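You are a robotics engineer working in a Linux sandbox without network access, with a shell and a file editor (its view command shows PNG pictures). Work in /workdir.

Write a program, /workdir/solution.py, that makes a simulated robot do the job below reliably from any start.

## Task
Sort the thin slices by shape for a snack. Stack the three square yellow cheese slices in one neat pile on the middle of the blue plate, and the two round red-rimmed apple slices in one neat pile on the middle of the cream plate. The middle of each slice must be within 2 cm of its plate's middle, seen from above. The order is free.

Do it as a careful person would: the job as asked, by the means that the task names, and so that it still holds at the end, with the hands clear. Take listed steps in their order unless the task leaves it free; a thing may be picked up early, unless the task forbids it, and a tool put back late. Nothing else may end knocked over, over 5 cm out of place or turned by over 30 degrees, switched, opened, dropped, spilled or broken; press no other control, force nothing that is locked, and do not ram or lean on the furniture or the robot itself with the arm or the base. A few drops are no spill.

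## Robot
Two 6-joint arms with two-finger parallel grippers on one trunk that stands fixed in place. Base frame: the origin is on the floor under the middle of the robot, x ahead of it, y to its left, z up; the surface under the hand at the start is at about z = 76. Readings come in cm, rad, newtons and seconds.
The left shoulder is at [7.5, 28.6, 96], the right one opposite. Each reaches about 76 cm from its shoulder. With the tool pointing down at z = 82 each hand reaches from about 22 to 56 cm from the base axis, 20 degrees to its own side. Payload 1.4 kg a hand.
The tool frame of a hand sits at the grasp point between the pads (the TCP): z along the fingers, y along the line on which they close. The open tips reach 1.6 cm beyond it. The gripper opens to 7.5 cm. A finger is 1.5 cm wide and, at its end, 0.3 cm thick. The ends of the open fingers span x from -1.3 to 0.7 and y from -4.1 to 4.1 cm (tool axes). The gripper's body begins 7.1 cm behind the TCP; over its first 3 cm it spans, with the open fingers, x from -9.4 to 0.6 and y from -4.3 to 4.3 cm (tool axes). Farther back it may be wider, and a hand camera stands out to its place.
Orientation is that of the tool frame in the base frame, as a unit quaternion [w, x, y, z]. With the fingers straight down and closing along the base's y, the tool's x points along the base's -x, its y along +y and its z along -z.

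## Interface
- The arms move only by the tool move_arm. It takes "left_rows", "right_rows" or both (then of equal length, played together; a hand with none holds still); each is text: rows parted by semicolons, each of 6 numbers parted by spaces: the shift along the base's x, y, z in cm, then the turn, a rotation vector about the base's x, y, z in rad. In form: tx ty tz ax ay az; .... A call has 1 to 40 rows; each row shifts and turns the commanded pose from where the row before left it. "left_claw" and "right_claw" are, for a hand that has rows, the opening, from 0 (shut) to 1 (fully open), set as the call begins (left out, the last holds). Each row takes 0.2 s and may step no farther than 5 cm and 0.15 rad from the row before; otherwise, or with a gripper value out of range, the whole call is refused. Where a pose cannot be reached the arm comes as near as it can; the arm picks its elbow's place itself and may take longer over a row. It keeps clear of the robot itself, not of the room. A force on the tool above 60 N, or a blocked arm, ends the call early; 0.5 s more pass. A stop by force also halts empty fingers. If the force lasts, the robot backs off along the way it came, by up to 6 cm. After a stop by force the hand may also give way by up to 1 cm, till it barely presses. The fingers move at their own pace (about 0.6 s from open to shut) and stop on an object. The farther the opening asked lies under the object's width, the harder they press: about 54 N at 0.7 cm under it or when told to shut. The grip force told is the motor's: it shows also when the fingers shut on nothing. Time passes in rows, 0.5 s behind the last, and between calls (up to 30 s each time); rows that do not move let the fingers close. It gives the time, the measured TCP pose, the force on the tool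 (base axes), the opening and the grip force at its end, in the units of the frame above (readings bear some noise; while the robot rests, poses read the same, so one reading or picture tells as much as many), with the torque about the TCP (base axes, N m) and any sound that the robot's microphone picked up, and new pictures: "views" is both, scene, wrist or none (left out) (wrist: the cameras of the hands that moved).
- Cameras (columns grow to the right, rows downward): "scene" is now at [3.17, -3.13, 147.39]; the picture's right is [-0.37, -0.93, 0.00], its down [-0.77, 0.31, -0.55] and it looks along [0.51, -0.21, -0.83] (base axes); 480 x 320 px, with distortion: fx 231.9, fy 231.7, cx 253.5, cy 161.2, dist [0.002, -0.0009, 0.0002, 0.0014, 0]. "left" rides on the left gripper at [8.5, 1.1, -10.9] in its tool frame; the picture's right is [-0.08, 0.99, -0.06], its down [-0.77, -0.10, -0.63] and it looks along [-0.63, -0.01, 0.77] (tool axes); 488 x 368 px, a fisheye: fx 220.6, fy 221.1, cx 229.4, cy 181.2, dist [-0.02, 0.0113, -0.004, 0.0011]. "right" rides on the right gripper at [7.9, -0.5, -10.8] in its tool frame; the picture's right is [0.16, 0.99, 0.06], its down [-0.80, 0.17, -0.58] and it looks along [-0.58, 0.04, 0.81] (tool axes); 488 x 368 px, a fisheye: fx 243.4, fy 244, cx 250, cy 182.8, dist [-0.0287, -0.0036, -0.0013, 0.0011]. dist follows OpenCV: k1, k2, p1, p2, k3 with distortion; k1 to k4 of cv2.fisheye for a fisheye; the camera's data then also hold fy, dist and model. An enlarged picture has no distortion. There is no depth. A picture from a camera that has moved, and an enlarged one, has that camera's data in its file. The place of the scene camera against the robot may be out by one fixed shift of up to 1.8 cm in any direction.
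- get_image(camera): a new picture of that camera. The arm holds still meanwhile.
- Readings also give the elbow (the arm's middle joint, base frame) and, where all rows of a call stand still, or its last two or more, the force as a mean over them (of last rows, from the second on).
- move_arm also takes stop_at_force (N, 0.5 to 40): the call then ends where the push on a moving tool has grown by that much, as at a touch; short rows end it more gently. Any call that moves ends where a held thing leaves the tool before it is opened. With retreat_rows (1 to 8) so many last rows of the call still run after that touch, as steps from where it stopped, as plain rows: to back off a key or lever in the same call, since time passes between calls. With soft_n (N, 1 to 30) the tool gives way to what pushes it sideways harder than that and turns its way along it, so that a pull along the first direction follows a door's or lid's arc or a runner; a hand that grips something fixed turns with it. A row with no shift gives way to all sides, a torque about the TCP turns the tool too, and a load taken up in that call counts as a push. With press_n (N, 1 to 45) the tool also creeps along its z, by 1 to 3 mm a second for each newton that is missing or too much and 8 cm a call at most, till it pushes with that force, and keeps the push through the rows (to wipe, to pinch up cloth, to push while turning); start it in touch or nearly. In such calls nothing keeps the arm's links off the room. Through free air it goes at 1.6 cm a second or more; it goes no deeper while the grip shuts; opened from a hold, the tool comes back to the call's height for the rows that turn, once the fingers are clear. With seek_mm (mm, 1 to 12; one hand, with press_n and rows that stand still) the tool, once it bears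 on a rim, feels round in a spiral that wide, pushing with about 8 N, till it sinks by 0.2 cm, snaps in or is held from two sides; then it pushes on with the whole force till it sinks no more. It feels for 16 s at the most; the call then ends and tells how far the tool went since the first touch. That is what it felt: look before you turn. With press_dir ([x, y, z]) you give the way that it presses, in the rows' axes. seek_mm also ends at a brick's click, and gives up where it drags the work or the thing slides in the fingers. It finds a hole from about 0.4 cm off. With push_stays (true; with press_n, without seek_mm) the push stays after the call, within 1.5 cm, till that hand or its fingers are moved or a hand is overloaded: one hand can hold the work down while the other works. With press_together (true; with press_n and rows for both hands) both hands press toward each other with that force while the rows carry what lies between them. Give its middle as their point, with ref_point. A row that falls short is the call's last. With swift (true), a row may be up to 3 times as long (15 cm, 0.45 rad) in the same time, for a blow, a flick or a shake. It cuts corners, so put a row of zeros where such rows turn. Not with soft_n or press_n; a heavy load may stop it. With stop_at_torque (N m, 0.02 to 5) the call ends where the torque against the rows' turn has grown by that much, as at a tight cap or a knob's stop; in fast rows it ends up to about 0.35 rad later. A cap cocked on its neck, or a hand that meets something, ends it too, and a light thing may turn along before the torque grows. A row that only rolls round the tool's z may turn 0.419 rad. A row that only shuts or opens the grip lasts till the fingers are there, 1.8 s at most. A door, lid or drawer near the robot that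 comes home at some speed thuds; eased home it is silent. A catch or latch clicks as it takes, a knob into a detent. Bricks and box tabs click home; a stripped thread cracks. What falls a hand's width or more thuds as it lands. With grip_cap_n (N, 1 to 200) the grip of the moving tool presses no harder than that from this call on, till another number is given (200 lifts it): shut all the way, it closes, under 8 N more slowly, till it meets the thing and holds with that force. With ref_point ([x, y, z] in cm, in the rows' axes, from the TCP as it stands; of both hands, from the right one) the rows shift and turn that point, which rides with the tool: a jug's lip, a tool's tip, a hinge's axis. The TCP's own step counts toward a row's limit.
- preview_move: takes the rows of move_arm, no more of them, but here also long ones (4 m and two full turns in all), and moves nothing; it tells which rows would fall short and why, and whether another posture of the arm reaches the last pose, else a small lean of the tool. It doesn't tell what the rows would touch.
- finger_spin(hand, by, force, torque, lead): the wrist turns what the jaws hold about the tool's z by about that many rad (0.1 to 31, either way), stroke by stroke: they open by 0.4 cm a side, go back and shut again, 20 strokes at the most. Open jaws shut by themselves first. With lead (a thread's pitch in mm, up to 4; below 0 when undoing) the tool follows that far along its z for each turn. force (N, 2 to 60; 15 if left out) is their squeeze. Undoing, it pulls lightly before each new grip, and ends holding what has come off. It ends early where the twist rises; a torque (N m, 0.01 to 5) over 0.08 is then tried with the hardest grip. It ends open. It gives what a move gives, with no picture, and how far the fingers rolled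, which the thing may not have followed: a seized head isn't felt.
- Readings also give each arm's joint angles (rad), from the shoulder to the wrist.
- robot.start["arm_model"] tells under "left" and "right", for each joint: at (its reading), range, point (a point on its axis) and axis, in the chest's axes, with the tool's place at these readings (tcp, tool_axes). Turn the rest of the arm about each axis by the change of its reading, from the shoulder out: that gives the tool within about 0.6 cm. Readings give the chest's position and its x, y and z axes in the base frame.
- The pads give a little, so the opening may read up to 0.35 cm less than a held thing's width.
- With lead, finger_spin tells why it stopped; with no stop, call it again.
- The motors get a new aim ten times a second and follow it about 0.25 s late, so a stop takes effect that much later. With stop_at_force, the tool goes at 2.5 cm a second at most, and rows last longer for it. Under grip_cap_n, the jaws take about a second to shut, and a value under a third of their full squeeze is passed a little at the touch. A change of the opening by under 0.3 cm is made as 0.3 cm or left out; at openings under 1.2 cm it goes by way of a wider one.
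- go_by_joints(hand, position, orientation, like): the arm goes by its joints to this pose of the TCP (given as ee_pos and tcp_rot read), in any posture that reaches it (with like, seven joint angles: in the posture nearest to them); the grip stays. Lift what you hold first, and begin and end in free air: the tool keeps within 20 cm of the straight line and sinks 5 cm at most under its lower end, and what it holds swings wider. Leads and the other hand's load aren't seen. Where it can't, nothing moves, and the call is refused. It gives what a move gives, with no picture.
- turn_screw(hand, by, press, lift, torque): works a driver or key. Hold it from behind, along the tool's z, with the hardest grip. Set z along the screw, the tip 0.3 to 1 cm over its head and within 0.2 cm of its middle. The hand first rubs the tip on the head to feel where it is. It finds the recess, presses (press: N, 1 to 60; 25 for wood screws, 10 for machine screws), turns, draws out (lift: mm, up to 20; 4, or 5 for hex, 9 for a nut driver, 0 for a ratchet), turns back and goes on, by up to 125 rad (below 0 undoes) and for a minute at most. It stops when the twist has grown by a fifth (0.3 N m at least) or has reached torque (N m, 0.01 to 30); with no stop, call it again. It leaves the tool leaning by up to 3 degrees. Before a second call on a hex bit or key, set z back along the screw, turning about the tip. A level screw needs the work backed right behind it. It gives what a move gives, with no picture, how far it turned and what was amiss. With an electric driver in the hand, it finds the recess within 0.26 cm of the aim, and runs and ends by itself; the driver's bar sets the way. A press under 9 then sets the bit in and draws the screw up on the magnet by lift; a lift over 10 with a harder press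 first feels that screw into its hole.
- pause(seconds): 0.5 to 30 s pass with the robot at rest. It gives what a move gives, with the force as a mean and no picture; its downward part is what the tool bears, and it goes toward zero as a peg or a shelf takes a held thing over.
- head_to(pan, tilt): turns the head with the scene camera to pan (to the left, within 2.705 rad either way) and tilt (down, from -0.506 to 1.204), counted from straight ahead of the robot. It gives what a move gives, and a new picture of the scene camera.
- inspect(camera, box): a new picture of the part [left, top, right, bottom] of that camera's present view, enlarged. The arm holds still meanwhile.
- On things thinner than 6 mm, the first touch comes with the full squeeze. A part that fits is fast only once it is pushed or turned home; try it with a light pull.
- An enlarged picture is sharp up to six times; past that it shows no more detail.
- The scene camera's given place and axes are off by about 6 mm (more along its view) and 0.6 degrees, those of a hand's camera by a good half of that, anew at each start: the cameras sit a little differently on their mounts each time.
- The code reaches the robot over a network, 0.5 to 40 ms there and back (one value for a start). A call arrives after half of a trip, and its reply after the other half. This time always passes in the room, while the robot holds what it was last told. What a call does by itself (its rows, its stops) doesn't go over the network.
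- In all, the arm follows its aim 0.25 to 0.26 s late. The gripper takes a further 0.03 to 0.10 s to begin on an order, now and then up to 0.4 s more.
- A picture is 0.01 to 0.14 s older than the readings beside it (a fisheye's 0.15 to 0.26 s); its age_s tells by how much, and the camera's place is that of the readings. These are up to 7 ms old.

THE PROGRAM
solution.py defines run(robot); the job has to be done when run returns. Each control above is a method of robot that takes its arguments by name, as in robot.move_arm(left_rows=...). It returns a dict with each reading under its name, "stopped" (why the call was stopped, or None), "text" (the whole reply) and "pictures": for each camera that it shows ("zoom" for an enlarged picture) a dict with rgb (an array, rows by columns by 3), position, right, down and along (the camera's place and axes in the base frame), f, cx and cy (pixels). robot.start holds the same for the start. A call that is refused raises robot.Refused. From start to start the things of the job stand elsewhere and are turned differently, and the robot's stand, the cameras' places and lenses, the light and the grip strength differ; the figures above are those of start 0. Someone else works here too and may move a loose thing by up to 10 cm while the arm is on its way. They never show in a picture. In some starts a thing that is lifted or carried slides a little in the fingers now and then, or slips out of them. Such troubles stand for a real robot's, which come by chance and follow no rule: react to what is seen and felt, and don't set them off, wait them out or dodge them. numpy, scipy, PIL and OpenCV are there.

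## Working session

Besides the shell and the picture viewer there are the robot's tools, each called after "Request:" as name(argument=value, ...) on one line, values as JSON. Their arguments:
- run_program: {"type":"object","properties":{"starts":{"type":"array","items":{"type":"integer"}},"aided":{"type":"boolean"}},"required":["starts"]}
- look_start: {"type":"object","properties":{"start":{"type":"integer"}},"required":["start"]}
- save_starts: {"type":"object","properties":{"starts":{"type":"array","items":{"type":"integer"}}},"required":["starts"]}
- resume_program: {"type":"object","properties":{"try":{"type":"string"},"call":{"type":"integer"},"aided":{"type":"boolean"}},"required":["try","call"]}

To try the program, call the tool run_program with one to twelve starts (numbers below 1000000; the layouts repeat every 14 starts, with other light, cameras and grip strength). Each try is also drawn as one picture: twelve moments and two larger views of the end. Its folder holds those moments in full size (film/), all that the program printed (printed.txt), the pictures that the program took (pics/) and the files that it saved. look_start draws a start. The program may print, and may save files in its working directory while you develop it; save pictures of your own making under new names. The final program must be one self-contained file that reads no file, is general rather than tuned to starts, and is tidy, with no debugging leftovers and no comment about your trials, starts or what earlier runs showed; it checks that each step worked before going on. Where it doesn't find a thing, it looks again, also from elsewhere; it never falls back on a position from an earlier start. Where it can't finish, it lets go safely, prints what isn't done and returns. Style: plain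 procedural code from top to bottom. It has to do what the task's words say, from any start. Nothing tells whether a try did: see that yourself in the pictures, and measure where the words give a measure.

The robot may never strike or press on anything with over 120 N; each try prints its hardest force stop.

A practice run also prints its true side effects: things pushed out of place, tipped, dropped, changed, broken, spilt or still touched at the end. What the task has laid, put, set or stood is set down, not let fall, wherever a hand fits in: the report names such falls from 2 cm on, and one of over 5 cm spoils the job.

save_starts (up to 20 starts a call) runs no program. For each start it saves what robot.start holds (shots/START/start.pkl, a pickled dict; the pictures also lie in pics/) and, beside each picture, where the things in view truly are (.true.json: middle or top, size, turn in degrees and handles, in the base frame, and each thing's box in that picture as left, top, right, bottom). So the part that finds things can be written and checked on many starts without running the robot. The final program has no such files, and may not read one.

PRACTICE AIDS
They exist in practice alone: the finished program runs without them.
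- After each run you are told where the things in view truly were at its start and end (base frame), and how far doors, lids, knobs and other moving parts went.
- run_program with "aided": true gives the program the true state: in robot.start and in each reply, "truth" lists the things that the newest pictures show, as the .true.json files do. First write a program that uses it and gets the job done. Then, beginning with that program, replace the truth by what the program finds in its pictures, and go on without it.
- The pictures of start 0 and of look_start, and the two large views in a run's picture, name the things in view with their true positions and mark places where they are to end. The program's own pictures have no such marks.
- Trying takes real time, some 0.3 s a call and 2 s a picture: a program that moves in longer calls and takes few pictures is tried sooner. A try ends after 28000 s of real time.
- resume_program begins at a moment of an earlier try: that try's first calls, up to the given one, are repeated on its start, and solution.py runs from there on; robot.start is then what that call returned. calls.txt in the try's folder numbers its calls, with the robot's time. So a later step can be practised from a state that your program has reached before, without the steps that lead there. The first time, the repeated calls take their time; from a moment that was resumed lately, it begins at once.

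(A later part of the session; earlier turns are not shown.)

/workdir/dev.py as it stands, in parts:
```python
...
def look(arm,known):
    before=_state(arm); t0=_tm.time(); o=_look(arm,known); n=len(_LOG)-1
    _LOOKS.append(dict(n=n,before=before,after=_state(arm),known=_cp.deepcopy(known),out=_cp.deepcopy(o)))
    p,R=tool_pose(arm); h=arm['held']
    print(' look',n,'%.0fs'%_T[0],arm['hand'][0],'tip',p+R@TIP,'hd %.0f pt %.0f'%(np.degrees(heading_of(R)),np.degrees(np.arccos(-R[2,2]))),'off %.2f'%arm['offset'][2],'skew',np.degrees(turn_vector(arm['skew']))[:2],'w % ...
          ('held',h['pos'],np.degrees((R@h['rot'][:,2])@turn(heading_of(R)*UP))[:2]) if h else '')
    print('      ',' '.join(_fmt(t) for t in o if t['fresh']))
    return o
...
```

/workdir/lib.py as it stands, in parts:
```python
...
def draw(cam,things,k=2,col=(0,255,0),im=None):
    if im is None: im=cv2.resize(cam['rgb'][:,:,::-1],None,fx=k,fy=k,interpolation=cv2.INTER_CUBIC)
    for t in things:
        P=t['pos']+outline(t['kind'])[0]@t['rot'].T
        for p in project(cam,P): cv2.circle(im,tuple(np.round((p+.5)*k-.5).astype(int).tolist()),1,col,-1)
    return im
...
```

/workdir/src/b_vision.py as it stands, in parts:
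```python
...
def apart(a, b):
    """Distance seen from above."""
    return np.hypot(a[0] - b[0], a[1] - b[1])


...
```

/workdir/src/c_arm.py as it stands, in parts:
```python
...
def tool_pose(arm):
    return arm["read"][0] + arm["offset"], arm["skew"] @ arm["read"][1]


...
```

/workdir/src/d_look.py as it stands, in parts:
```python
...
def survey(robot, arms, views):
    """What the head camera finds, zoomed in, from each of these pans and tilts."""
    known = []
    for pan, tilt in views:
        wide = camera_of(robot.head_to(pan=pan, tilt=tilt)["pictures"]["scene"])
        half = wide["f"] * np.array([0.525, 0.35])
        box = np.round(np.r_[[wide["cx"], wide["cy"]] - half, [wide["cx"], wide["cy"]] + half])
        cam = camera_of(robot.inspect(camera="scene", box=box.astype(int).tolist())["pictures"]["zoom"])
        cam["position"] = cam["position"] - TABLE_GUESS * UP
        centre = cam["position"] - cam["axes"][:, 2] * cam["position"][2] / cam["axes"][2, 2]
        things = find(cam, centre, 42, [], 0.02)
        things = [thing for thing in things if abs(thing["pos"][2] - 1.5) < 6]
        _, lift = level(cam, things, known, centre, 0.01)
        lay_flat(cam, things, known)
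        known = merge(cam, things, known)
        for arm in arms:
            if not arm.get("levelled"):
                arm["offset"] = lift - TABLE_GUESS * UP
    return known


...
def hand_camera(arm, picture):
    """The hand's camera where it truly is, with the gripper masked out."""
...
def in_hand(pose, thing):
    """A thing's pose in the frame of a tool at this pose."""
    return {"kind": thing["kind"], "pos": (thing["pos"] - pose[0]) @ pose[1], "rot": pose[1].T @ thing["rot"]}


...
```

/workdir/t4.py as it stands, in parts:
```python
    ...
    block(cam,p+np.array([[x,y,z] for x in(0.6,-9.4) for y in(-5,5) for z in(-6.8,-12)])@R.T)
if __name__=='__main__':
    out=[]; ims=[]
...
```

```bash
cd /workdir; head -c 16000 runs/009_start0/printed.txt
```

```text
SURVEY 4 ap(34.9,-15.9,0.90 y0 t0 s1.00 v1.0 r77) ch(34.6,-5.1,0.80 y170 t0 s0.98 v1.0 r75) ap(26.3,-3.0,0.90 y0 t0 s1.00 v1.0 r73) ch(34.9,11.6,0.80 y109 t0 s0.98 v1.0 r77) bl(50.1,6.6,2.15 y0 t0 s1.00 v1.0 r82) cr(51.3,-18.1,2.15 y0 t0 s1.00 v1.0 r85)
   preview every row is in reach
PLAN 0.8s ('right', 'ap(26.3,-3.0,0.90 y0 t0 s1.00 v1.0 r73)', 'cost 0.8 hd 60 pitch 10 puthd 15', None)
 look 7 18s r tip [25.94 -3.82  7.93] hd 60 pt 7 off -76.48 skew [-3.32  0.77] w 7.50 
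       ap(24.9,-1.9,0.82 y0 t0 s1.00 v1.0 r20) ch(34.0,12.5,0.80 y108 t0 s1.00 v1.0 r31) ap(33.3,-15.2,0.62 y0 t0 s1.00 v0.7 r22) ch(33.1,-4.4,0.80 y168 t0 s0.98 v0.9 r22)
   preview every row is in reach
PLAN 0.2s ('right', 'ap(24.9,-1.9,0.82 y0 t0 s1.00 v1.0 r20)', 'cost 0.8 hd 60 pitch 10 puthd 15', None)
 look 12 24s r tip [24.65 -2.51  1.59] hd 60 pt 10 off -76.48 skew [-3.55  0.54] w 7.50 
       ap(24.8,-1.6,0.86 y0 t0 s1.00 v1.0 r15) ch(33.0,-4.1,0.74 y167 t0 s1.00 v0.6 r18) ch(33.9,12.8,0.80 y107 t0 s1.00 v0.8 r28)
 look 15 28s r tip [24.61 -2.    1.56] hd 60 pt 10 off -76.58 skew [-3.62  0.45] w 7.50 
       ap(24.8,-1.7,0.85 y0 t0 s1.00 v1.0 r14) ch(33.0,-4.1,0.79 y168 t0 s1.00 v0.7 r18) ch(33.9,12.7,0.80 y108 t0 s1.00 v0.9 r28)
 look 19 33s r tip [24.55 -2.08  0.26] hd 60 pt 10 off -76.48 skew [-3.46  0.43] w 7.48 
       ch(34.1,12.7,0.80 y107 t0 s1.00 v0.5 r29) ch(33.0,-4.2,0.88 y167 t0 s1.00 v0.6 r17) ap(24.9,-1.7,0.90 y0 t0 s1.00 v1.0 r13)
 fingers 20 0.0 -> 6.14 4.5
 look 25 46s r tip [ 50.95 -17.85   5.54] hd 16 pt 10 off -75.72 skew [-1.21  2.36] w 6.14 ('held', array([-0.17, -0.02,  1.4 ]), array([-1.13, -2.41]))
       bl(50.1,6.9,2.15 y0 t0 s1.00 v0.7 r32) cr(50.5,-18.3,2.12 y0 t0 s1.00 v0.6 r16)
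 pile apple True {'cheese': 0, 'apple': 0} set() []
 look 29 52s r tip [ 49.66 -18.2    2.38] hd -0 pt 8 off -75.65 skew [-0.37  2.13] w 6.14 ('held', array([-0.21,  0.  ,  1.43]), array([-0.37, -0.69]))
       cr(50.6,-18.1,2.15 y0 t0 s0.97 v0.7 r14)
 look 32 56s r tip [ 49.79 -18.15   1.21] hd 0 pt 8 off -75.65 skew [-0.21  2.16] w 6.14 ('held', array([-0.19,  0.  ,  1.39]), array([ 0.13, -0.17]))
       cr(50.5,-18.0,2.15 y0 t0 s0.99 v0.7 r13)
 fingers 33 1.0 -> 7.5 0.0
 look 37 63s r tip [ 49.54 -18.29   5.93] hd -0 pt 7 off -75.76 skew [-0.13  2.28] w 7.50 
       ap(50.3,-18.2,1.63 y0 t0 s1.00 v1.0 r18) bl(50.4,7.9,2.15 y0 t0 s1.00 v0.5 r31) cr(50.5,-18.0,2.11 y0 t0 s1.00 v0.8 r17)
 pile apple True {'cheese': 0, 'apple': 1} set() [array([-0.17, -0.23,  1.67])]
 fingers 38 1.0 -> 7.5 0.0
SURVEY 43 ap(34.9,-15.9,0.90 y0 t0 s1.00 v1.0 r77) ap(50.9,-18.2,2.00 y0 t0 s1.00 v1.0 r86) ch(34.5,-5.1,0.80 y169 t0 s1.00 v1.0 r75) ch(34.9,11.6,0.80 y110 t0 s0.97 v1.0 r77) cr(51.3,-18.1,2.15 y0 t0 s1.00 v1.0 r85) bl(50.1,6.6,2.15 y0 t0 s1.00 v1.0 r82)
   preview every row is in reach
PLAN 0.5s ('right', 'ap(34.9,-15.9,0.90 y0 t0 s1.00 v1.0 r77)', 'cost 0.9 hd 30 pitch 5 puthd 30', None)
 look 46 79s r tip [ 34.31 -16.27   7.24] hd 30 pt 5 off -75.73 skew [-0.48  2.28] w 7.50 
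       ch(33.7,-2.8,-0.28 y78 t0 s1.00 v0.7 r26) ap(33.8,-15.2,1.09 y0 t0 s1.00 v1.0 r19) ch(33.8,-23.7,0.97 y157 t0 s1.00 v1.0 r19) cr(50.0,-17.9,2.15 y0 t0 s1.00 v0.7 r28)
   preview every row is in reach
PLAN 0.1s ('right', 'ap(33.8,-15.2,1.09 y0 t0 s1.00 v1.0 r19)', 'cost 0.8 hd 30 pitch 5 puthd -0', None)
 look 50 84s r tip [ 33.18 -15.56   1.79] hd 30 pt 5 off -75.81 skew [-1.77  1.85] w 7.50 
       ap(33.8,-15.3,1.02 y0 t0 s1.00 v1.0 r14) ch(34.2,-24.1,0.62 y157 t0 s0.89 v1.0 r15)
 look 53 87s r tip [ 33.24 -15.53   0.34] hd 30 pt 5 off -75.89 skew [-1.71  1.88] w 7.48 
       ap(33.8,-15.4,0.95 y0 t0 s1.00 v1.0 r13) ch(34.1,-23.9,0.72 y156 t0 s0.86 v1.0 r14)
 fingers 54 0.0 -> 5.9 12.5
 look 59 97s r tip [ 49.46 -17.95   4.95] hd 30 pt 5 off -75.59 skew [-0.71  2.16] w 5.87 ('held', array([-0.22,  0.01,  1.45]), array([-2.98, -0.51]))
       cr(50.5,-18.2,2.15 y0 t0 s1.00 v0.7 r16)
 pile apple False {'cheese': 0, 'apple': 1} set() [array([ 0.39, -0.02,  2.  ])]
 look 61 102s r tip [ 33.21 -14.5    4.84] hd 30 pt 1 off -75.42 skew [-1.34  2.36] w 5.87 ('held', array([-0.22,  0.01,  1.45]), array([1.14, 0.14]))
       ch(33.6,-2.9,-0.01 y78 t0 s1.00 v0.6 r23) ch(34.1,-24.1,0.80 y157 t0 s0.97 v1.0 r18) cr(50.3,-18.0,2.20 y0 t0 s1.00 v0.6 r27) ch(35.9,14.7,0.80 y16 t0 s0.95 v0.6 r29)
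 look 65 107s r tip [ 33.27 -14.38   1.93] hd 30 pt 3 off -75.71 skew [-1.35  1.49] w 5.87 ('held', array([-0.22,  0.01,  1.45]), array([-0.58,  0.5 ]))
       ch(33.7,-2.8,-0.09 y78 t0 s1.00 v0.5 r22) cr(50.3,-17.9,2.16 y0 t0 s1.00 v0.5 r26) ch(34.8,14.1,0.80 y108 t0 s0.98 v0.8 r36) ch(34.0,-23.8,0.86 y157 t0 s0.95 v1.0 r15)
 look 67 109s r tip [ 33.35 -14.39   2.04] hd 30 pt 3 off -75.78 skew [-1.61  1.04] w 5.87 ('held', array([-0.22,  0.01,  1.45]), array([-0.73,  0.92]))
       ch(33.8,-2.9,-0.21 y78 t0 s1.00 v0.5 r22) ch(34.8,13.6,0.80 y108 t0 s0.98 v0.8 r35) cr(50.3,-18.0,2.24 y0 t0 s1.00 v0.5 r26) ch(34.0,-23.9,0.86 y157 t0 s0.86 v1.0 r15)
 look 70 113s r tip [ 33.13 -14.42   0.79] hd 30 pt 2 off -75.79 skew [-1.68  1.54] w 5.87 ('held', array([-0.22,  0.01,  1.45]), array([ 0.58, -0.1 ]))
       ch(33.8,-3.1,-0.06 y78 t0 s1.00 v0.5 r21) ch(34.9,13.3,0.80 y108 t0 s0.96 v0.8 r34) ch(33.9,-23.9,0.85 y156 t0 s0.84 v1.0 r14)
 fingers 71 1.0 -> 7.48 0.1
 look 75 120s r tip [ 32.94 -14.6    6.23] hd 30 pt 1 off -75.92 skew [-2.11  1.7 ] w 7.48 
       ch(33.6,-4.7,1.01 y168 t0 s1.00 v0.6 r23) ap(33.7,-14.2,0.95 y0 t0 s1.00 v1.0 r19) ch(35.3,12.6,0.80 y16 t0 s1.00 v0.5 r31) cr(50.0,-18.1,2.15 y0 t0 s1.00 v0.6 r28) ch(33.8,-24.0,0.79 y158 t5 s0.92 v1.0 r19)
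 fingers 76 1.0 -> 7.48 0.0
SURVEY 81 ap(50.9,-18.2,2.00 y0 t0 s1.00 v1.0 r86) ch(34.5,-5.1,0.80 y169 t0 s1.00 v1.0 r75) ch(34.9,11.6,0.80 y109 t0 s0.97 v1.0 r77) ap(34.9,-14.7,0.90 y0 t0 s0.95 v1.0 r77) cr(51.3,-18.1,2.15 y0 t0 s1.00 v1.0 r85) bl(50.1,6.6,2.15 y0 t0 s1.00 v1.0 r82) ch(34.8,-24.0,0.80 y68 t0 s0.81 v1.0 r80)
   preview every row is in reach
PLAN 0.8s ('right', 'ap(34.9,-14.7,0.90 y0 t0 s0.95 v1.0 r77)', 'cost 0.9 hd 30 pitch 5 puthd -15', None)
 look 84 135s r tip [ 34.12 -15.08   7.38] hd 30 pt 5 off -75.79 skew [-2.35  1.77] w 7.48 
       ch(33.7,-4.7,1.05 y168 t0 s1.00 v0.6 r23) ap(33.8,-14.2,1.09 y0 t0 s1.00 v1.0 r19) ch(34.3,-24.3,0.49 y157 t0 s1.00 v1.0 r20) ch(34.6,12.3,0.80 y108 t0 s0.98 v0.9 r37) cr(50.3,-18.1,2.15 y0 t0 s1.00 v0.7 r28)
   preview every row is in reach
PLAN 0.2s ('right', 'ap(33.8,-14.2,1.09 y0 t0 s1.00 v1.0 r19)', 'cost 0.8 hd 30 pitch 5 puthd 30', None)
 look 89 141s r tip [ 33.33 -14.56   1.88] hd 30 pt 5 off -75.82 skew [-2.21  1.98] w 7.48 
       ap(33.7,-14.0,1.04 y0 t0 s1.00 v1.0 r15) ch(34.2,-24.0,0.65 y157 t0 s1.00 v1.0 r15) ch(34.6,12.7,0.80 y108 t0 s0.97 v0.5 r34)
 look 91 143s r tip [ 33.23 -14.34   1.85] hd 30 pt 5 off -75.85 skew [-2.13  1.91] w 7.48 
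       ap(33.7,-14.0,1.04 y0 t0 s1.00 v1.0 r15) ch(34.2,-24.0,0.63 y157 t0 s0.97 v1.0 r15) ch(34.6,12.9,0.80 y108 t0 s0.97 v0.5 r34)
 look 95 148s r tip [ 33.25 -14.21   0.3 ] hd 30 pt 5 off -75.95 skew [-2.2   1.89] w 7.48 
       ap(33.7,-14.0,0.94 y0 t0 s0.98 v1.0 r13) ch(34.5,12.6,0.80 y108 t0 s0.94 v0.5 r34) ch(34.0,-23.9,0.76 y159 t0 s0.94 v1.0 r14)
 fingers 96 0.0 -> 5.76 16.1
 look 101 159s r tip [ 49.91 -18.2    5.02] hd 30 pt 6 off -75.60 skew [-0.63  2.09] w 5.79 ('held', array([-0.19,  0.01,  1.51]), array([-3.5 , -0.76]))
       cr(50.5,-18.2,2.14 y0 t0 s1.00 v0.7 r16)
 pile apple False {'cheese': 0, 'apple': 1} set() [array([ 0.38, -0.03,  2.01])]
 look 103 165s r tip [31.43  3.38  5.05] hd 44 pt 3 off -75.79 skew [-1.24  3.44] w 5.79 ('held', array([-0.25,  0.01,  1.56]), array([-0.82, -0.73]))
       ch(32.8,-4.1,0.81 y167 t0 s0.83 v1.0 r17)
 look 105 170s r tip [ 31.28 -14.56   5.25] hd 45 pt 1 off -75.32 skew [-1.71  2.27] w 5.79 ('held', array([-0.22,  0.03,  1.56]), array([ 0.15, -0.14]))
       ch(34.1,-24.1,0.84 y156 t0 s1.00 v1.0 r18) ap(49.7,-18.4,2.00 y0 t0 s1.00 v0.7 r29) cr(50.4,-18.3,2.15 y0 t0 s1.00 v0.6 r28)
 look 109 176s r tip [ 31.18 -14.4    2.08] hd 29 pt 0 off -75.60 skew [-2.22  3.03] w 5.79 ('held', array([-0.22,  0.03,  1.56]), array([ 0.95, -0.05]))
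       ch(35.7,13.1,0.80 y15 t0 s0.97 v0.5 r28) ch(34.0,-24.2,0.75 y156 t0 s0.91 v1.0 r17)
 look 113 180s r tip [ 31.15 -14.45   2.22] hd 30 pt 1 off -75.58 skew [-2.27  3.57] w 5.79 ('held', array([-0.22,  0.03,  1.56]), array([ 0.62, -0.31]))
       ch(34.1,-24.2,0.76 y157 t0 s0.98 v1.0 r17) ch(35.6,13.3,0.80 y16 t0 s0.97 v0.5 r29)
 look 116 184s r tip [ 31.32 -14.49   0.45] hd 30 pt 2 off -76.06 skew [-3.01  2.66] w 5.79 ('held', array([-0.22,  0.03,  1.56]), array([-0.69,  1.03]))
       ch(35.0,11.3,0.80 y15 t0 s0.97 v0.5 r29) ch(34.0,-24.0,0.75 y157 t0 s0.88 v1.0 r15)
 look 120 188s r tip [ 31.14 -14.43   1.24] hd 30 pt 1 off -75.79 skew [-2.49  2.95] w 5.79 ('held', array([-0.22,  0.03,  1.56]), array([ 0.32, -0.68]))
       ch(33.6,6.7,3.15 y15 t0 s0.97 v0.5 r28) ch(34.1,-24.1,0.75 y156 t0 s0.94 v1.0 r16)
 fingers 121 1.0 -> 7.48 0.1
 look 125 195s r tip [ 31.05 -14.43   6.52] hd 30 pt 1 off -75.69 skew [-2.53  3.45] w 7.48 
       ap(31.5,-14.1,1.01 y0 t0 s1.00 v1.0 r19) ch(33.9,-24.2,0.63 y157 t0 s0.91 v1.0 r20)
 fingers 126 1.0 -> 7.48 0.1
SURVEY 129 ap(50.9,-18.2,2.00 y0 t0 s1.00 v1.0 r86) ap(32.9,-14.7,0.90 y0 t0 s1.00 v1.0 r76) ch(34.5,-5.1,0.80 y169 t0 s1.00 v1.0 r75) ch(34.9,11.6,0.80 y110 t0 s0.94 v1.0 r77) cr(51.3,-18.1,2.15 y0 t0 s1.00 v1.0 r85) bl(50.1,6.6,2.15 y0 t0 s1.00 v1.0 r82)
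   preview every row is in reach
PLAN 0.4s ('right', 'ap(32.9,-14.7,0.90 y0 t0 s1.00 v1.0 r76)', 'cost 0.9 hd 30 pitch 5 puthd 30', None)
 look 132 208s r tip [ 32.05 -15.18   7.17] hd 30 pt 6 off -75.65 skew [-2.76  2.61] w 7.48 
       ch(34.6,12.3,0.80 y107 t0 s1.00 v0.6 r37) ch(33.5,-4.8,1.17 y168 t0 s1.00 v0.6 r24) ap(31.7,-14.1,1.07 y0 t0 s1.00 v1.0 r19) cr(50.0,-18.2,2.15 y0 t0 s1.00 v0.7 r30) ch(34.3,-24.3,0.62 y157 t0 s0.89 v1.0 r20)
   preview every row is in reach
PLAN 0.2s ('right', 'ap(31.7,-14.1,1.07 y0 t0 s1.00 v1.0 r19)', 'cost 0.9 hd 30 pitch 5 puthd 30', None)
 look 137 213s r tip [ 31.24 -14.37   1.68] hd 30 pt 5 off -75.79 skew [-2.53  2.71] w 7.48 
       ap(31.8,-14.0,0.98 y0 t0 s0.98 v1.0 r14) ch(34.1,-24.1,0.68 y157 t0 s0.89 v1.0 r16)
 look 144 220s r tip [ 31.21 -14.31   0.35] hd 30 pt 5 off -75.85 skew [-2.22  2.27] w 7.48 
       ap(31.8,-13.9,0.90 y0 t0 s1.00 v1.0 r13) ch(34.0,-23.8,0.79 y156 t0 s0.89 v1.0 r15)
 fingers 145 0.0 -> 6.38 3.6
 look 150 235s r tip [ 49.22 -17.73   4.8 ] hd 1 pt 6 off -75.65 skew [-0.49  2.13] w 5.81 ('held', array([-0.25,  0.06,  1.57]), array([-3.27, -1.59]))
       bl(50.4,7.5,2.15 y0 t0 s1.00 v0.5 r30) cr(50.5,-18.2,2.11 y0 t0 s1.00 v0.8 r16)
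 pile apple False {'cheese': 0, 'apple': 1} set() [array([ 0.36, -0.01,  2.04])]
 look 152 242s r tip [31.19  3.52  4.85] hd 30 pt 2 off -75.88 skew [-1.96  3.07] w 5.81 ('held', array([-0.25,  0.06,  1.57]), array([1.26, 0.39]))
       ch(32.9,-4.2,0.81 y168 t0 s0.97 v1.0 r18)
 look 154 246s r tip [ 32.98 -14.38   4.86] hd 30 pt 2 off -75.61 skew [-2.46  2.27] w 5.81 ('held', array([-0.25,  0.06,  1.57]), array([0.41, 1.1 ]))
       ch(33.7,-4.6,1.06 y167 t0 s1.00 v0.5 r21) ch(34.1,-24.3,0.78 y156 t0 s0.97 v1.0 r18) ch(34.8,12.8,0.80 y108 t0 s0.96 v0.8 r35) cr(50.4,-18.3,2.06 y0 t0 s1.00 v0.6 r28)
 look 163 256s r tip [ 33.15 -14.51   2.  ] hd 30 pt 3 off -75.86 skew [-1.79  1.77] w 5.81 ('held', array([-0.25,  0.06,  1.57]), array([-0.65, -0.34]))
       ch(33.8,-2.8,-0.31 y78 t0 s1.00 v0.5 r22) ch(34.7,13.2,0.80 y108 t0 s0.98 v0.8 r35) cr(50.3,-18.0,2.08 y0 t0 s1.00 v0.5 r26) ch(34.0,-23.8,0.89 y157 t0 s0.89 v1.0 r15)
 look 165 259s r tip [ 33.1  -14.45   2.49] hd 30 pt 2 off -75.54 skew [-1.98  2.22] w 5.81 ('held', array([-0.25,  0.06,  1.57]), array([ 0.48, -0.21]))
       ch(33.7,-2.8,-0.15 y78 t0 s1.00 v0.5 r22) ch(34.7,13.5,0.80 y108 t0 s0.96 v0.8 r35) cr(50.3,-17.9,2.16 y0 t0 s1.00 v0.5 r26) ch(34.1,-24.1,0.81 y157 t0 s0.94 v1.0 r16)
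 look 168 262s r tip [ 33.27 -14.37   0.66] hd 30 pt 3 off -75.78 skew [-1.64  2.17] w 5.81 ('held', array([-0.25,  0.06,  1.57]), array([-0.4, -0.3]))
       ch(33.7,-2.6,-0.18 y78 t0 s1.00 v0.5 r21) ch(34.7,13.6,0.80 y108 t0 s0.94 v0.8 r35) ch(33.9,-23.8,0.86 y157 t0 s0.83 v1.0 r14)
 look 172 267s r tip [ 33.12 -14.61   0.86] hd 30 pt 2 off -75.85 skew [-1.75  2.23] w 5.81 ('held', array([-0.25,  0.06,  1.57]), array([0.55, 0.25]))
       ch(33.7,-2.9,-0.05 y77 t0 s1.00 v0.5 r21) ch(34.7,13.3,0.80 y108 t0 s0.94 v0.8 r35) ch(33.9,-23.8,0.87 y157 t0 s0.84 v1.0 r14)
 fingers 173 1.0 -> 7.5 0.1
 look 176 272s r tip [ 32.8  -14.6    6.17] hd 30 pt 1 off -75.90 skew [-1.8   2.58] w 7.50 
       ch(33.5,-4.6,1.11 y168 t0 s1.00 v0.6 r23) ap(33.6,-14.3,0.81 y0 t0 s1.00 v1.0 r19) ch(35.3,13.0,0.80 y16 t0 s1.00 v0.5 r31) ch(33.6,-23.7,1.01 y157 t0 s1.00 v1.0 r19) cr(49.5,-18.1,2.15 y0 t0 s1.00 v0.6 r28)
 fingers 177 1.0 -> 7.5 0.0
SURVEY 182 ap(50.9,-18.2,2.00 y0 t0 s1.00 v1.0 r86) ch(34.5,-5.1,0.80 y169 t0 s1.00 v1.0 r75) ap(34.8,-15.0,0.90 y0 t0 s0.98 v1.0 r77) ch(34.9,11.6,0.80 y109 t0 s0.97 v1.0 r77) cr(51.3,-18.1,2.15 y0 t0 s1.00 v1.0 r85) bl(50.1,6.6,2.15 y0 t0 s1.00 v1.0 r82) ch(34.9,-24.0,0.80 y69 t0 s0.78 v1.0 r80)
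   preview every row is in reach
PLAN 0.8s ('right', 'ap(34.8,-15.0,0.90 y0 t0 s0.98 v1.0 r77)', 'cost 0.9 hd 30 pitch 5 puthd 30', None)
 look 185 287s r tip [ 33.98 -15.13   7.22] hd 30 pt 5 off -75.72 skew [-1.44  2.56] w 7.50 
       ch(33.6,-3.0,-0.41 y78 t0 s1.00 v0.7 r26) cr(49.9,-18.0,2.15 y0 t0 s1.00 v0.7 r28) ap(33.7,-14.3,0.96 y0 t0 s0.95 v1.0 r19) ch(33.7,-23.8,1.13 y157 t0 s0.98 v0.9 r19) ch(35.5,13.6,0.80 y16 t0 s0.95 v0.7 r31)
   preview every row is in reach
PLAN 0.1s ('right', 'ap(33.7,-14.3,0.96 y0 t0 s0.95 v1.0 r19)', 'cost 0.8 hd 30 pitch 5 puthd 30', None)
 look 193 296s r tip [ 33.37 -14.55   1.6 ] hd 30 pt 5 off -75.82 skew [-2.15  2.42] w 7.50 
       ap(33.8,-14.4,0.98 y0 t0 s1.00 v1.0 r14) ch(34.2,-24.2,0.70 y156 t0 s0.94 v1.0 r15)
 look 197 301s r tip [ 33.35 -14.68   0.3 ] hd 30 pt 5 off -75.90 skew [-2.26  2.11] w 7.50 
       ap(33.8,-14.4,0.87 y0 t0 s1.00 v1.0 r13) ch(35.6,12.6,0.80 y15 t0 s0.97 v0.5 r29) ch(34.0,-23.9,0.80 y156 t0 s0.84 v1.0 r14)
 fingers 198 0.0 -> 5.92 3.2
 look 203 312s r tip [ 49.19 -17.6    4.81] hd 0 pt 6 off -75.66 skew [-0.54  2.1 ] w 5.92 ('held', array([0.07, 0.02, 1.16]), array([-2.  , -1.43]))
       bl(50.4,7.4,2.15 y0 t0 s1.00 v0.5 r30) cr(50.5,-18.2,2.10 y0 t0 s0.98 v0.8 r16)
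 pile apple False {'cheese': 0, 'apple': 1} set() [array([0.38, 0.01, 2.05])]
 look 205 316s r tip [ 31.3  -14.29   4.33] hd 39 pt 3 off -75.40 skew [-1.55  1.88] w 5.92 ('held', array([-0.05, -0.01,  1.28]), array([0.53, 0.22]))
       ap(49.8,-18.3,2.00 y0 t0 s1.00 v0.5 r30) ch(34.2,-24.0,0.88 y157 t0 s0.97 v1.0 r18) cr(50.6,-18.3,2.15 y0 t0 s1.00 v0.5 r29)
 look 213 325s r tip [ 31.48 -14.41   1.63] hd 39 pt 4 off -75.75 skew [-1.69  1.69] w 5.92 ('held', array([-0.1 , -0.02,  1.35]), array([-1.11,  0.48]))
       cr(50.9,-18.3,1.91 y0 t0 s1.00 v0.5 r27) ch(34.0,-23.9,0.87 y156 t0 s0.89 v1.0 r15)
 look 216 329s r tip [ 31.37 -14.45   2.16] hd 39 pt 4 off -75.61 skew [-1.21  1.21] w 5.92 ('held', array([-0.09, -0.01,  1.36]), array([-0.83,  0.01]))
       cr(50.5,-18.6,2.15 y0 t0 s1.00 v0.5 r28) ch(34.0,-23.9,0.92 y156 t0 s0.89 v1.0 r16)
 look 218 332s r tip [ 31.46 -14.38   0.84] hd 39 pt 3 off -75.69 skew [-1.03  1.45] w 5.92 ('held', array([-0.13,  0.01,  1.38]), array([-0.49, -0.45]))
       ch(34.0,-23.9,0.80 y155 t0 s0.97 v1.0 r14)
 fingers 219 1.0 -> 7.5 0.0
 look 223 339s r tip [ 31.2  -14.39   6.25] hd 39 pt 2 off -75.59 skew [-2.02  2.02] w 7.50 
       ch(34.9,-3.2,-0.31 y78 t0 s1.00 v0.5 r26) ap(31.8,-14.0,1.18 y0 t0 s1.00 v1.0 r18) ch(34.1,-24.1,0.63 y157 t0 s0.94 v1.0 r20) cr(50.2,-18.0,2.15 y0 t0 s1.00 v0.6 r29)
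 fingers 224 1.0 -> 7.5 0.1
SURVEY 229 ap(50.9,-18.2,2.00 y0 t0 s1.00 v1.0 r86) ap(33.0,-14.8,0.90 y0 t0 s1.00 v1.0 r76) ch(34.9,11.6,0.80 y109 t0 s0.97 v1.0 r77) ch(34.5,-5.1,0.80 y169 t0 s1.00 v1.0 r75) cr(51.3,
```

View /workdir/runs/009_start0/film.png

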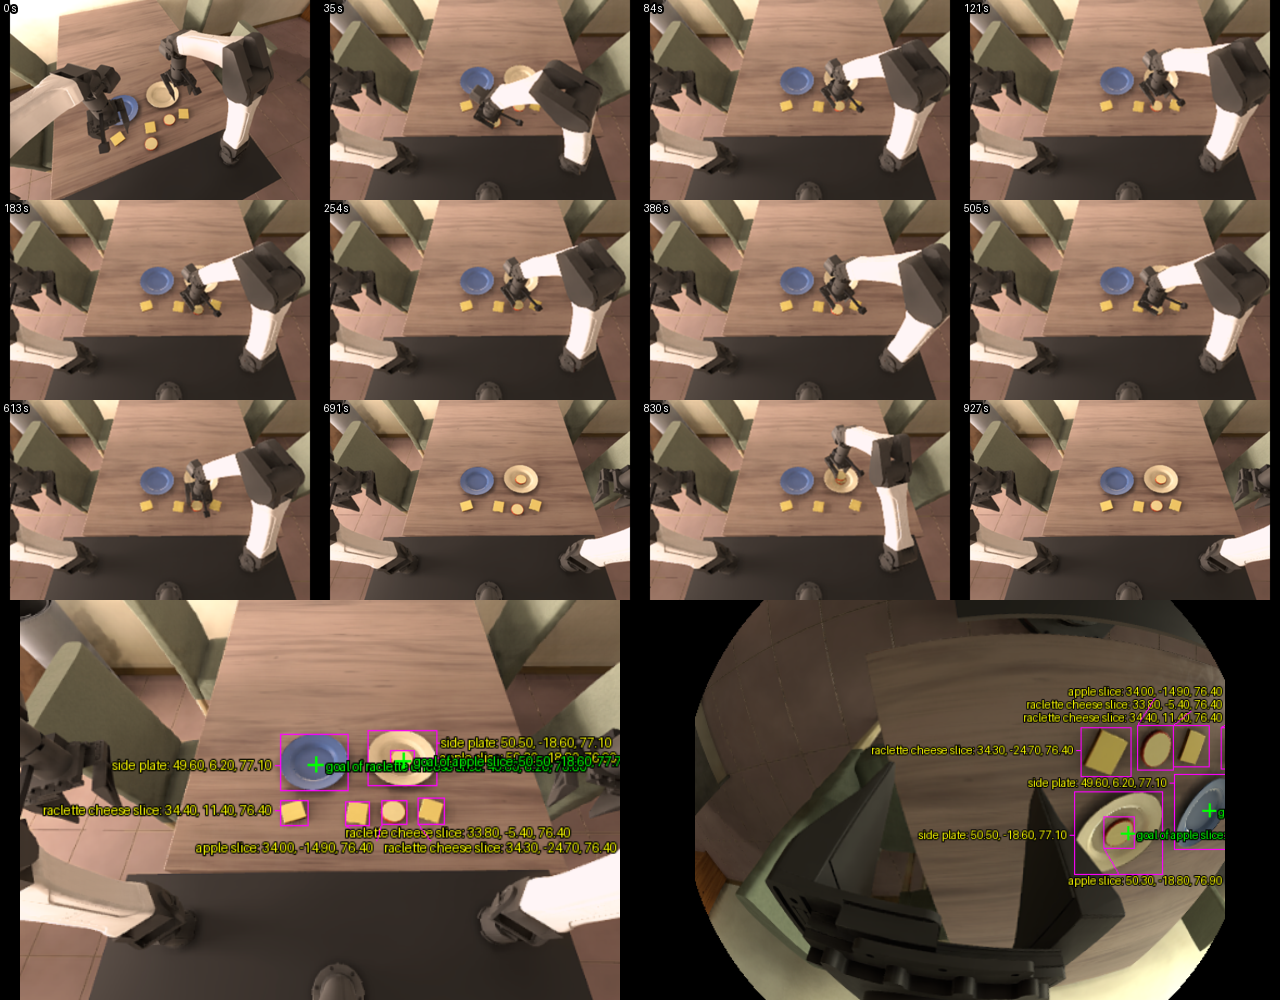

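```bash
cd /workdir; cat > rp.py <<'EOF'
from lib import *
import copy,sys
def load(run):
    return pickle.load(open(glob.glob(f'/workdir/runs/{run}*/log.pkl')[0],'rb'))
def replay(LOG,L):
    reply=LOG[L['n']][2]
    class R:
        def move_arm(s,**k): return reply
        def get_image(s,**k): return reply
    arm=copy.deepcopy(L['before']); arm['robot']=R()
    out=look(arm,copy.deepcopy(L['known']))
    return arm,out,hand_camera(arm,reply['pictures'][arm['hand']])
def pic(LOG,L,redo=False,k=2,crop=None):
    if redo: arm,out,cam=replay(LOG,L)
    else: arm,out=L['after'],L['out']; cam=hand_camera(arm,LOG[L['n']][2]['pictures'][arm['hand']])
    im=cv2.resize(np.clip(cam['rgb'][:,:,::-1]*(200/np.percentile(cam['rgb'],99)),0,255).astype(np.uint8),None,fx=k,fy=k,interpolation=cv2.INTER_CUBIC)
    draw(cam,[t for t in out if t['fresh']],k,(0,255,0),im); 
    p,R=tool_pose(arm); h=arm['held']
    if h: draw(cam,[dict(kind=h['kind'],pos=p+R@h['pos'],rot=R@h['rot'])],k,(255,0,255),im)
    if crop: im=im[crop[1]*k:crop[3]*k,crop[0]*k:crop[2]*k].copy()
    cv2.putText(im,str(L['n']),(5,25),0,.8,(255,255,255),2)
    return im
def sheet(ims,c=2,name='o.png'):
    ims=ims+[ims[0]*0]*(-len(ims)%c); cv2.imwrite(name,np.vstack([np.hstack(ims[i:i+c]) for i in range(0,len(ims),c)]))
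if __name__=='__main__':
    LOG,LK=load(sys.argv[1]); ns=[int(a) for a in sys.argv[2:] if a.isdigit()]
    sheet([pic(LOG,L,'redo' in sys.argv,2,None if 'full' in sys.argv else (70,20,430,290)) for L in LK if L['n'] in ns],2 if 'full' in sys.argv or len(ns)<5 else 3)
EOF
python rp.py 009 25 32 37 59 101 643; python -c "
from rp import *
LOG,LK=load('009')
for i,(n,k,o) in enumerate(LOG):
    if k.get('right_claw')==0: print(i,[(round(LOG[j][2]['time_s']-LOG[i-1][2]['time_s'],1),LOG[j][2]['right_width'],LOG[j][2]['right_finger_force']) for j in range(i,i+6)])
print(LOG[20][2]['text'])
"
```

```text
20 [(2.3, 6.14, 4.5), (4.1, 6.14, 4.6), (5.4, 6.14, 4.5), (6.7, 6.14, 4.8), (12.1, 6.14, 4.1), (12.8, 6.14, 4.2)]
54 [(2.1, 5.9, 12.5), (3.8, 5.85, 7.3), (4.9, 5.85, 7.6), (6.2, 5.85, 7.4), (9.5, 5.87, 8.1), (10.2, 5.87, 7.7)]
96 [(2.8, 5.76, 16.1), (4.5, 5.79, 8.1), (5.6, 5.79, 9.0), (7.0, 5.79, 8.8), (10.3, 5.79, 8.2), (11.0, 5.79, 8.6)]
145 [(6.0, 6.38, 3.6), (8.4, 5.81, 7.4), (9.6, 5.81, 7.7), (10.9, 5.81, 7.6), (14.4, 5.81, 7.5), (15.1, 5.81, 7.8)]
198 [(2.3, 5.92, 3.2), (4.0, 5.92, 4.5), (5.4, 5.92, 4.0), (6.7, 5.92, 4.4), (10.0, 5.92, 4.2), (10.7, 5.92, 4.0)]
252 [(6.0, 7.04, 5.5), (7.9, 7.5, 0.1), (9.8, 7.5, 0.0), (10.9, 7.5, 0.1), (12.8, 7.5, 0.1), (13.9, 7.5, 0.0)]
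282 [(6.2, 6.67, 3.6), (8.1, 6.07, 3.9), (9.2, 6.07, 3.7), (10.5, 6.07, 3.3), (14.2, 6.05, 3.7), (14.9, 6.05, 3.8)]
343 [(2.2, 6.09, 4.4), (3.9, 6.09, 4.4), (5.0, 6.09, 4.5), (6.3, 6.09, 4.4), (9.8, 6.09, 4.1), (10.6, 6.09, 4.3)]
433 [(6.1, 6.36, 2.9), (8.3, 5.94, 7.9), (9.8, 5.94, 8.1), (11.1, 5.94, 8.3), (14.5, 5.94, 8.0), (15.2, 5.94, 8.3)]
509 [(2.3, 6.09, 3.9), (4.0, 6.09, 3.3), (5.3, 6.09, 3.7), (6.6, 6.09, 3.8), (10.3, 6.09, 3.3), (11.1, 6.09, 2.9)]
578 [(2.2, 6.09, 4.5), (3.9, 6.09, 4.3), (5.2, 6.09, 4.3), (6.5, 6.09, 4.0), (10.0, 6.09, 4.4), (10.7, 6.09, 4.6)]
time_s: 35.2
left_ee_pos: [24.86, 44.75, 97.95]
left_tcp_rot: [0.0, -0.148, 0.989, 0.001]
left_ft_force: [-1.4, -2.5, -1.5]
left_mean force: [-1.97, -2.54, -1.48]
left_moment: [-0.02, -0.01, 0.04]
left_width: 7.5
left_finger_force: 0.1
left_joint angles: [-0.607, 0.031, 0.0, 1.794, 1.314, 1.573, -0.311]
left_elbow: [8.3, 31.62, 122.42]
right_ee_pos: [24.69, -1.73, 78.37]
right_tcp_rot: [0.094, -0.495, 0.861, 0.07]
right_ft_force: [0.0, -0.1, 2.2]
right_mean force: [-0.9, -0.31, 1.74]
right_moment: [-0.05, -0.05, 0.02]
right_width: 6.14
right_finger_force: 4.5
right_joint angles: [0.974, 0.468, 0.0, 2.073, 0.372, 1.527, -0.065]
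right_elbow: [13.79, -18.5, 119.58]
right joints allow a turn about the tool's z of: [2.094, -0.698]
chest position: [0.01, -0.02, 95.99]
chest axes: [[1.0, 0.0, 0.0], [0.0, 1.0, 0.0], [0.0, 0.0, 1.0]]
head pan, tilt: [0.002, 1.1]
```

View /workdir/o.png

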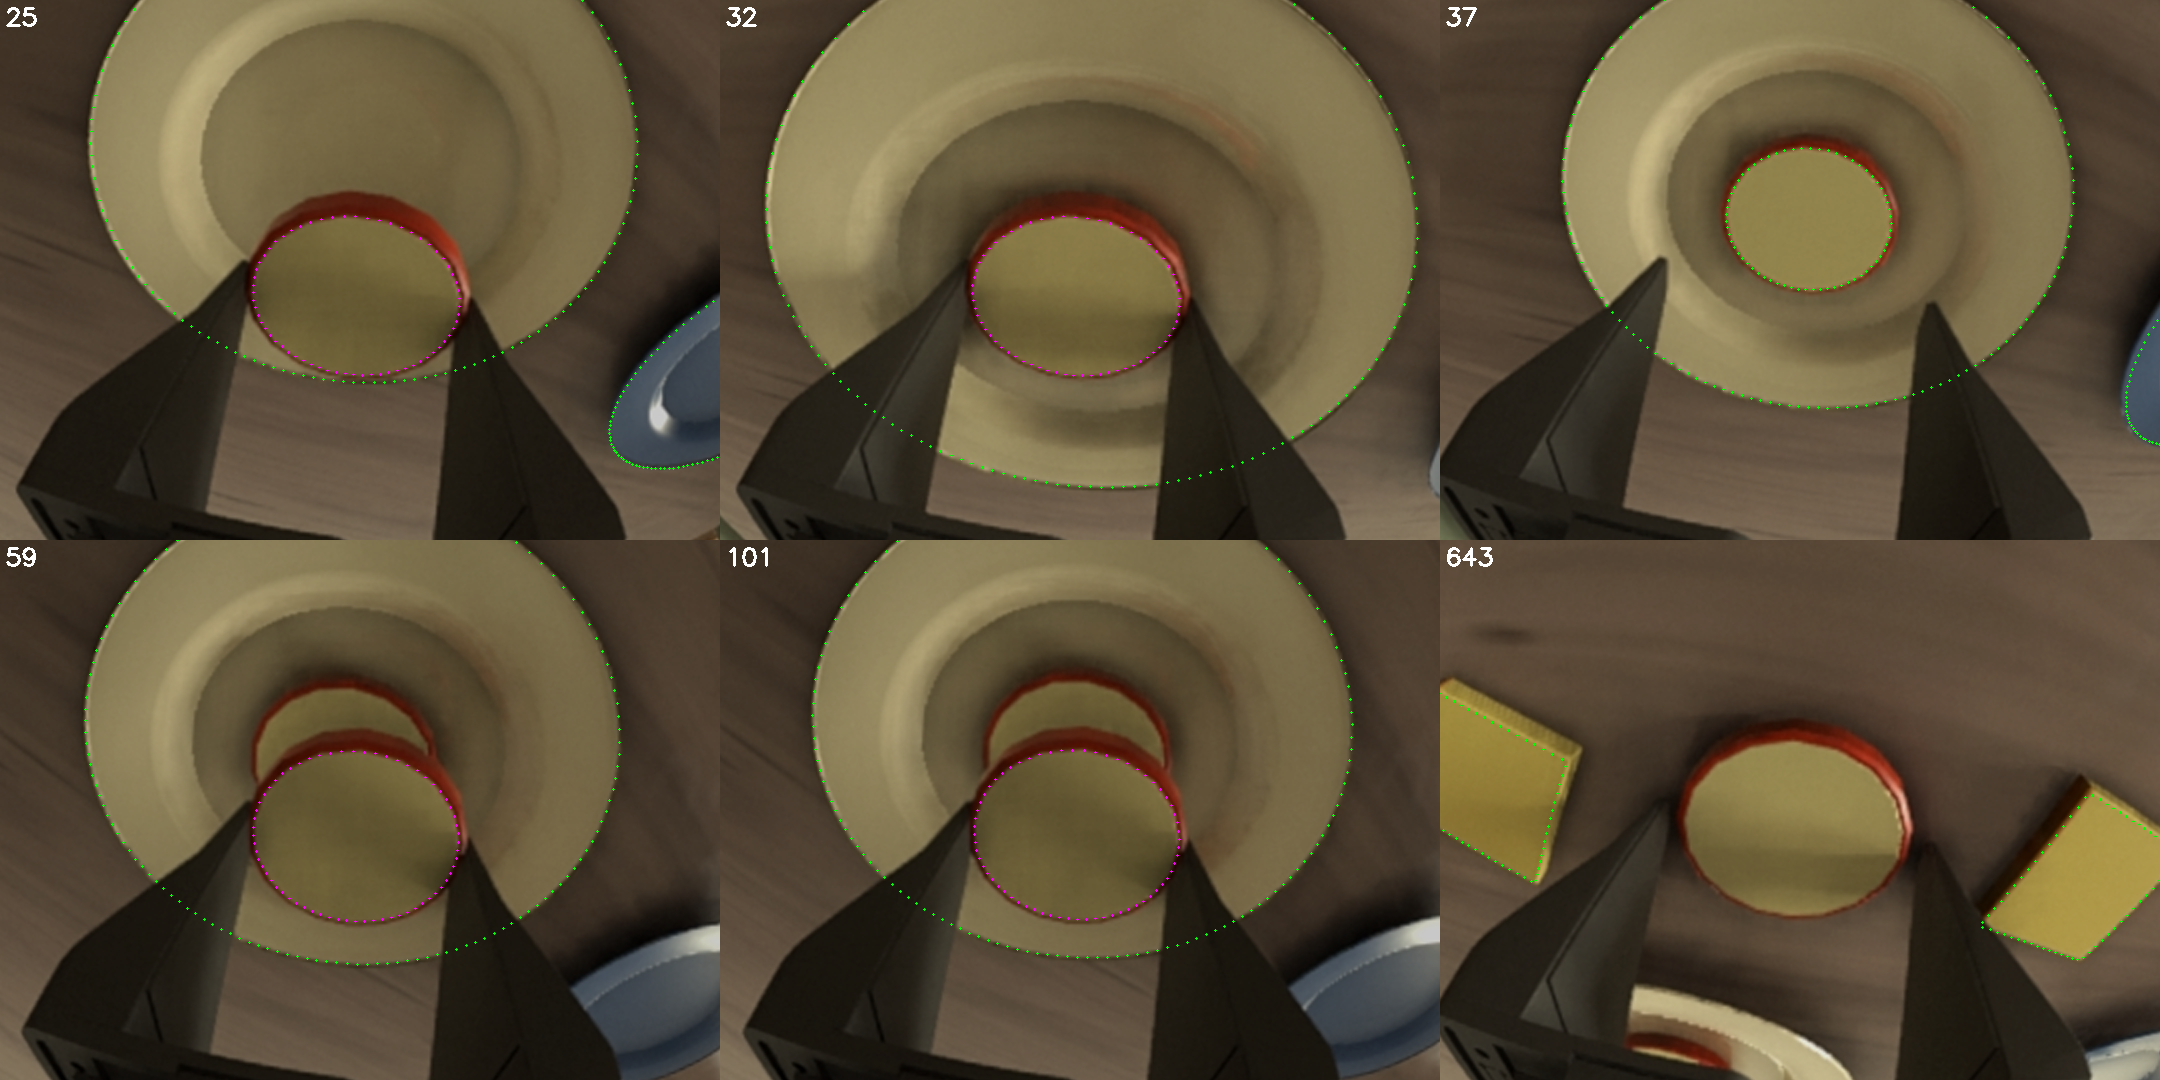

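```bash
cd /workdir; python -c "
from rp import *
LOG,LK=load('009')
ims=[]
for L in LK:
    if L['n'] in (19,25,53,59,197,203):
        ims.append(pic(LOG,L,False,5,(170,95,325,225)))
        arm=L['after']
        if not arm['held']:
            t=min(L['out'],key=lambda t:apart(t['pos'],tool_pose(arm)[0])); print(L['n'],in_hand(tool_pose(arm),t)['pos'])
        else: print(L['n'],arm['held']['pos'],arm['width'])
sheet(ims,2)
print(LK[-1]['after']['camera_shifts'])
"
```

```text
19 [ 0.07 -0.11  0.99]
25 [-0.17 -0.02  1.4 ] 6.14
53 [ 0.04 -0.16  0.97]
59 [-0.22  0.01  1.45] 5.87
197 [0.09 0.06 1.01]
203 [0.07 0.02 1.16] 5.92
[array([ 0.54, -0.07, -0.7 ]), array([ 0.55, -0.08, -0.67]), array([ 0.53, -0.08, -0.65]), array([ 0.55, -0.04, -0.63]), array([ 0.55, -0.06, -0.64])]
```

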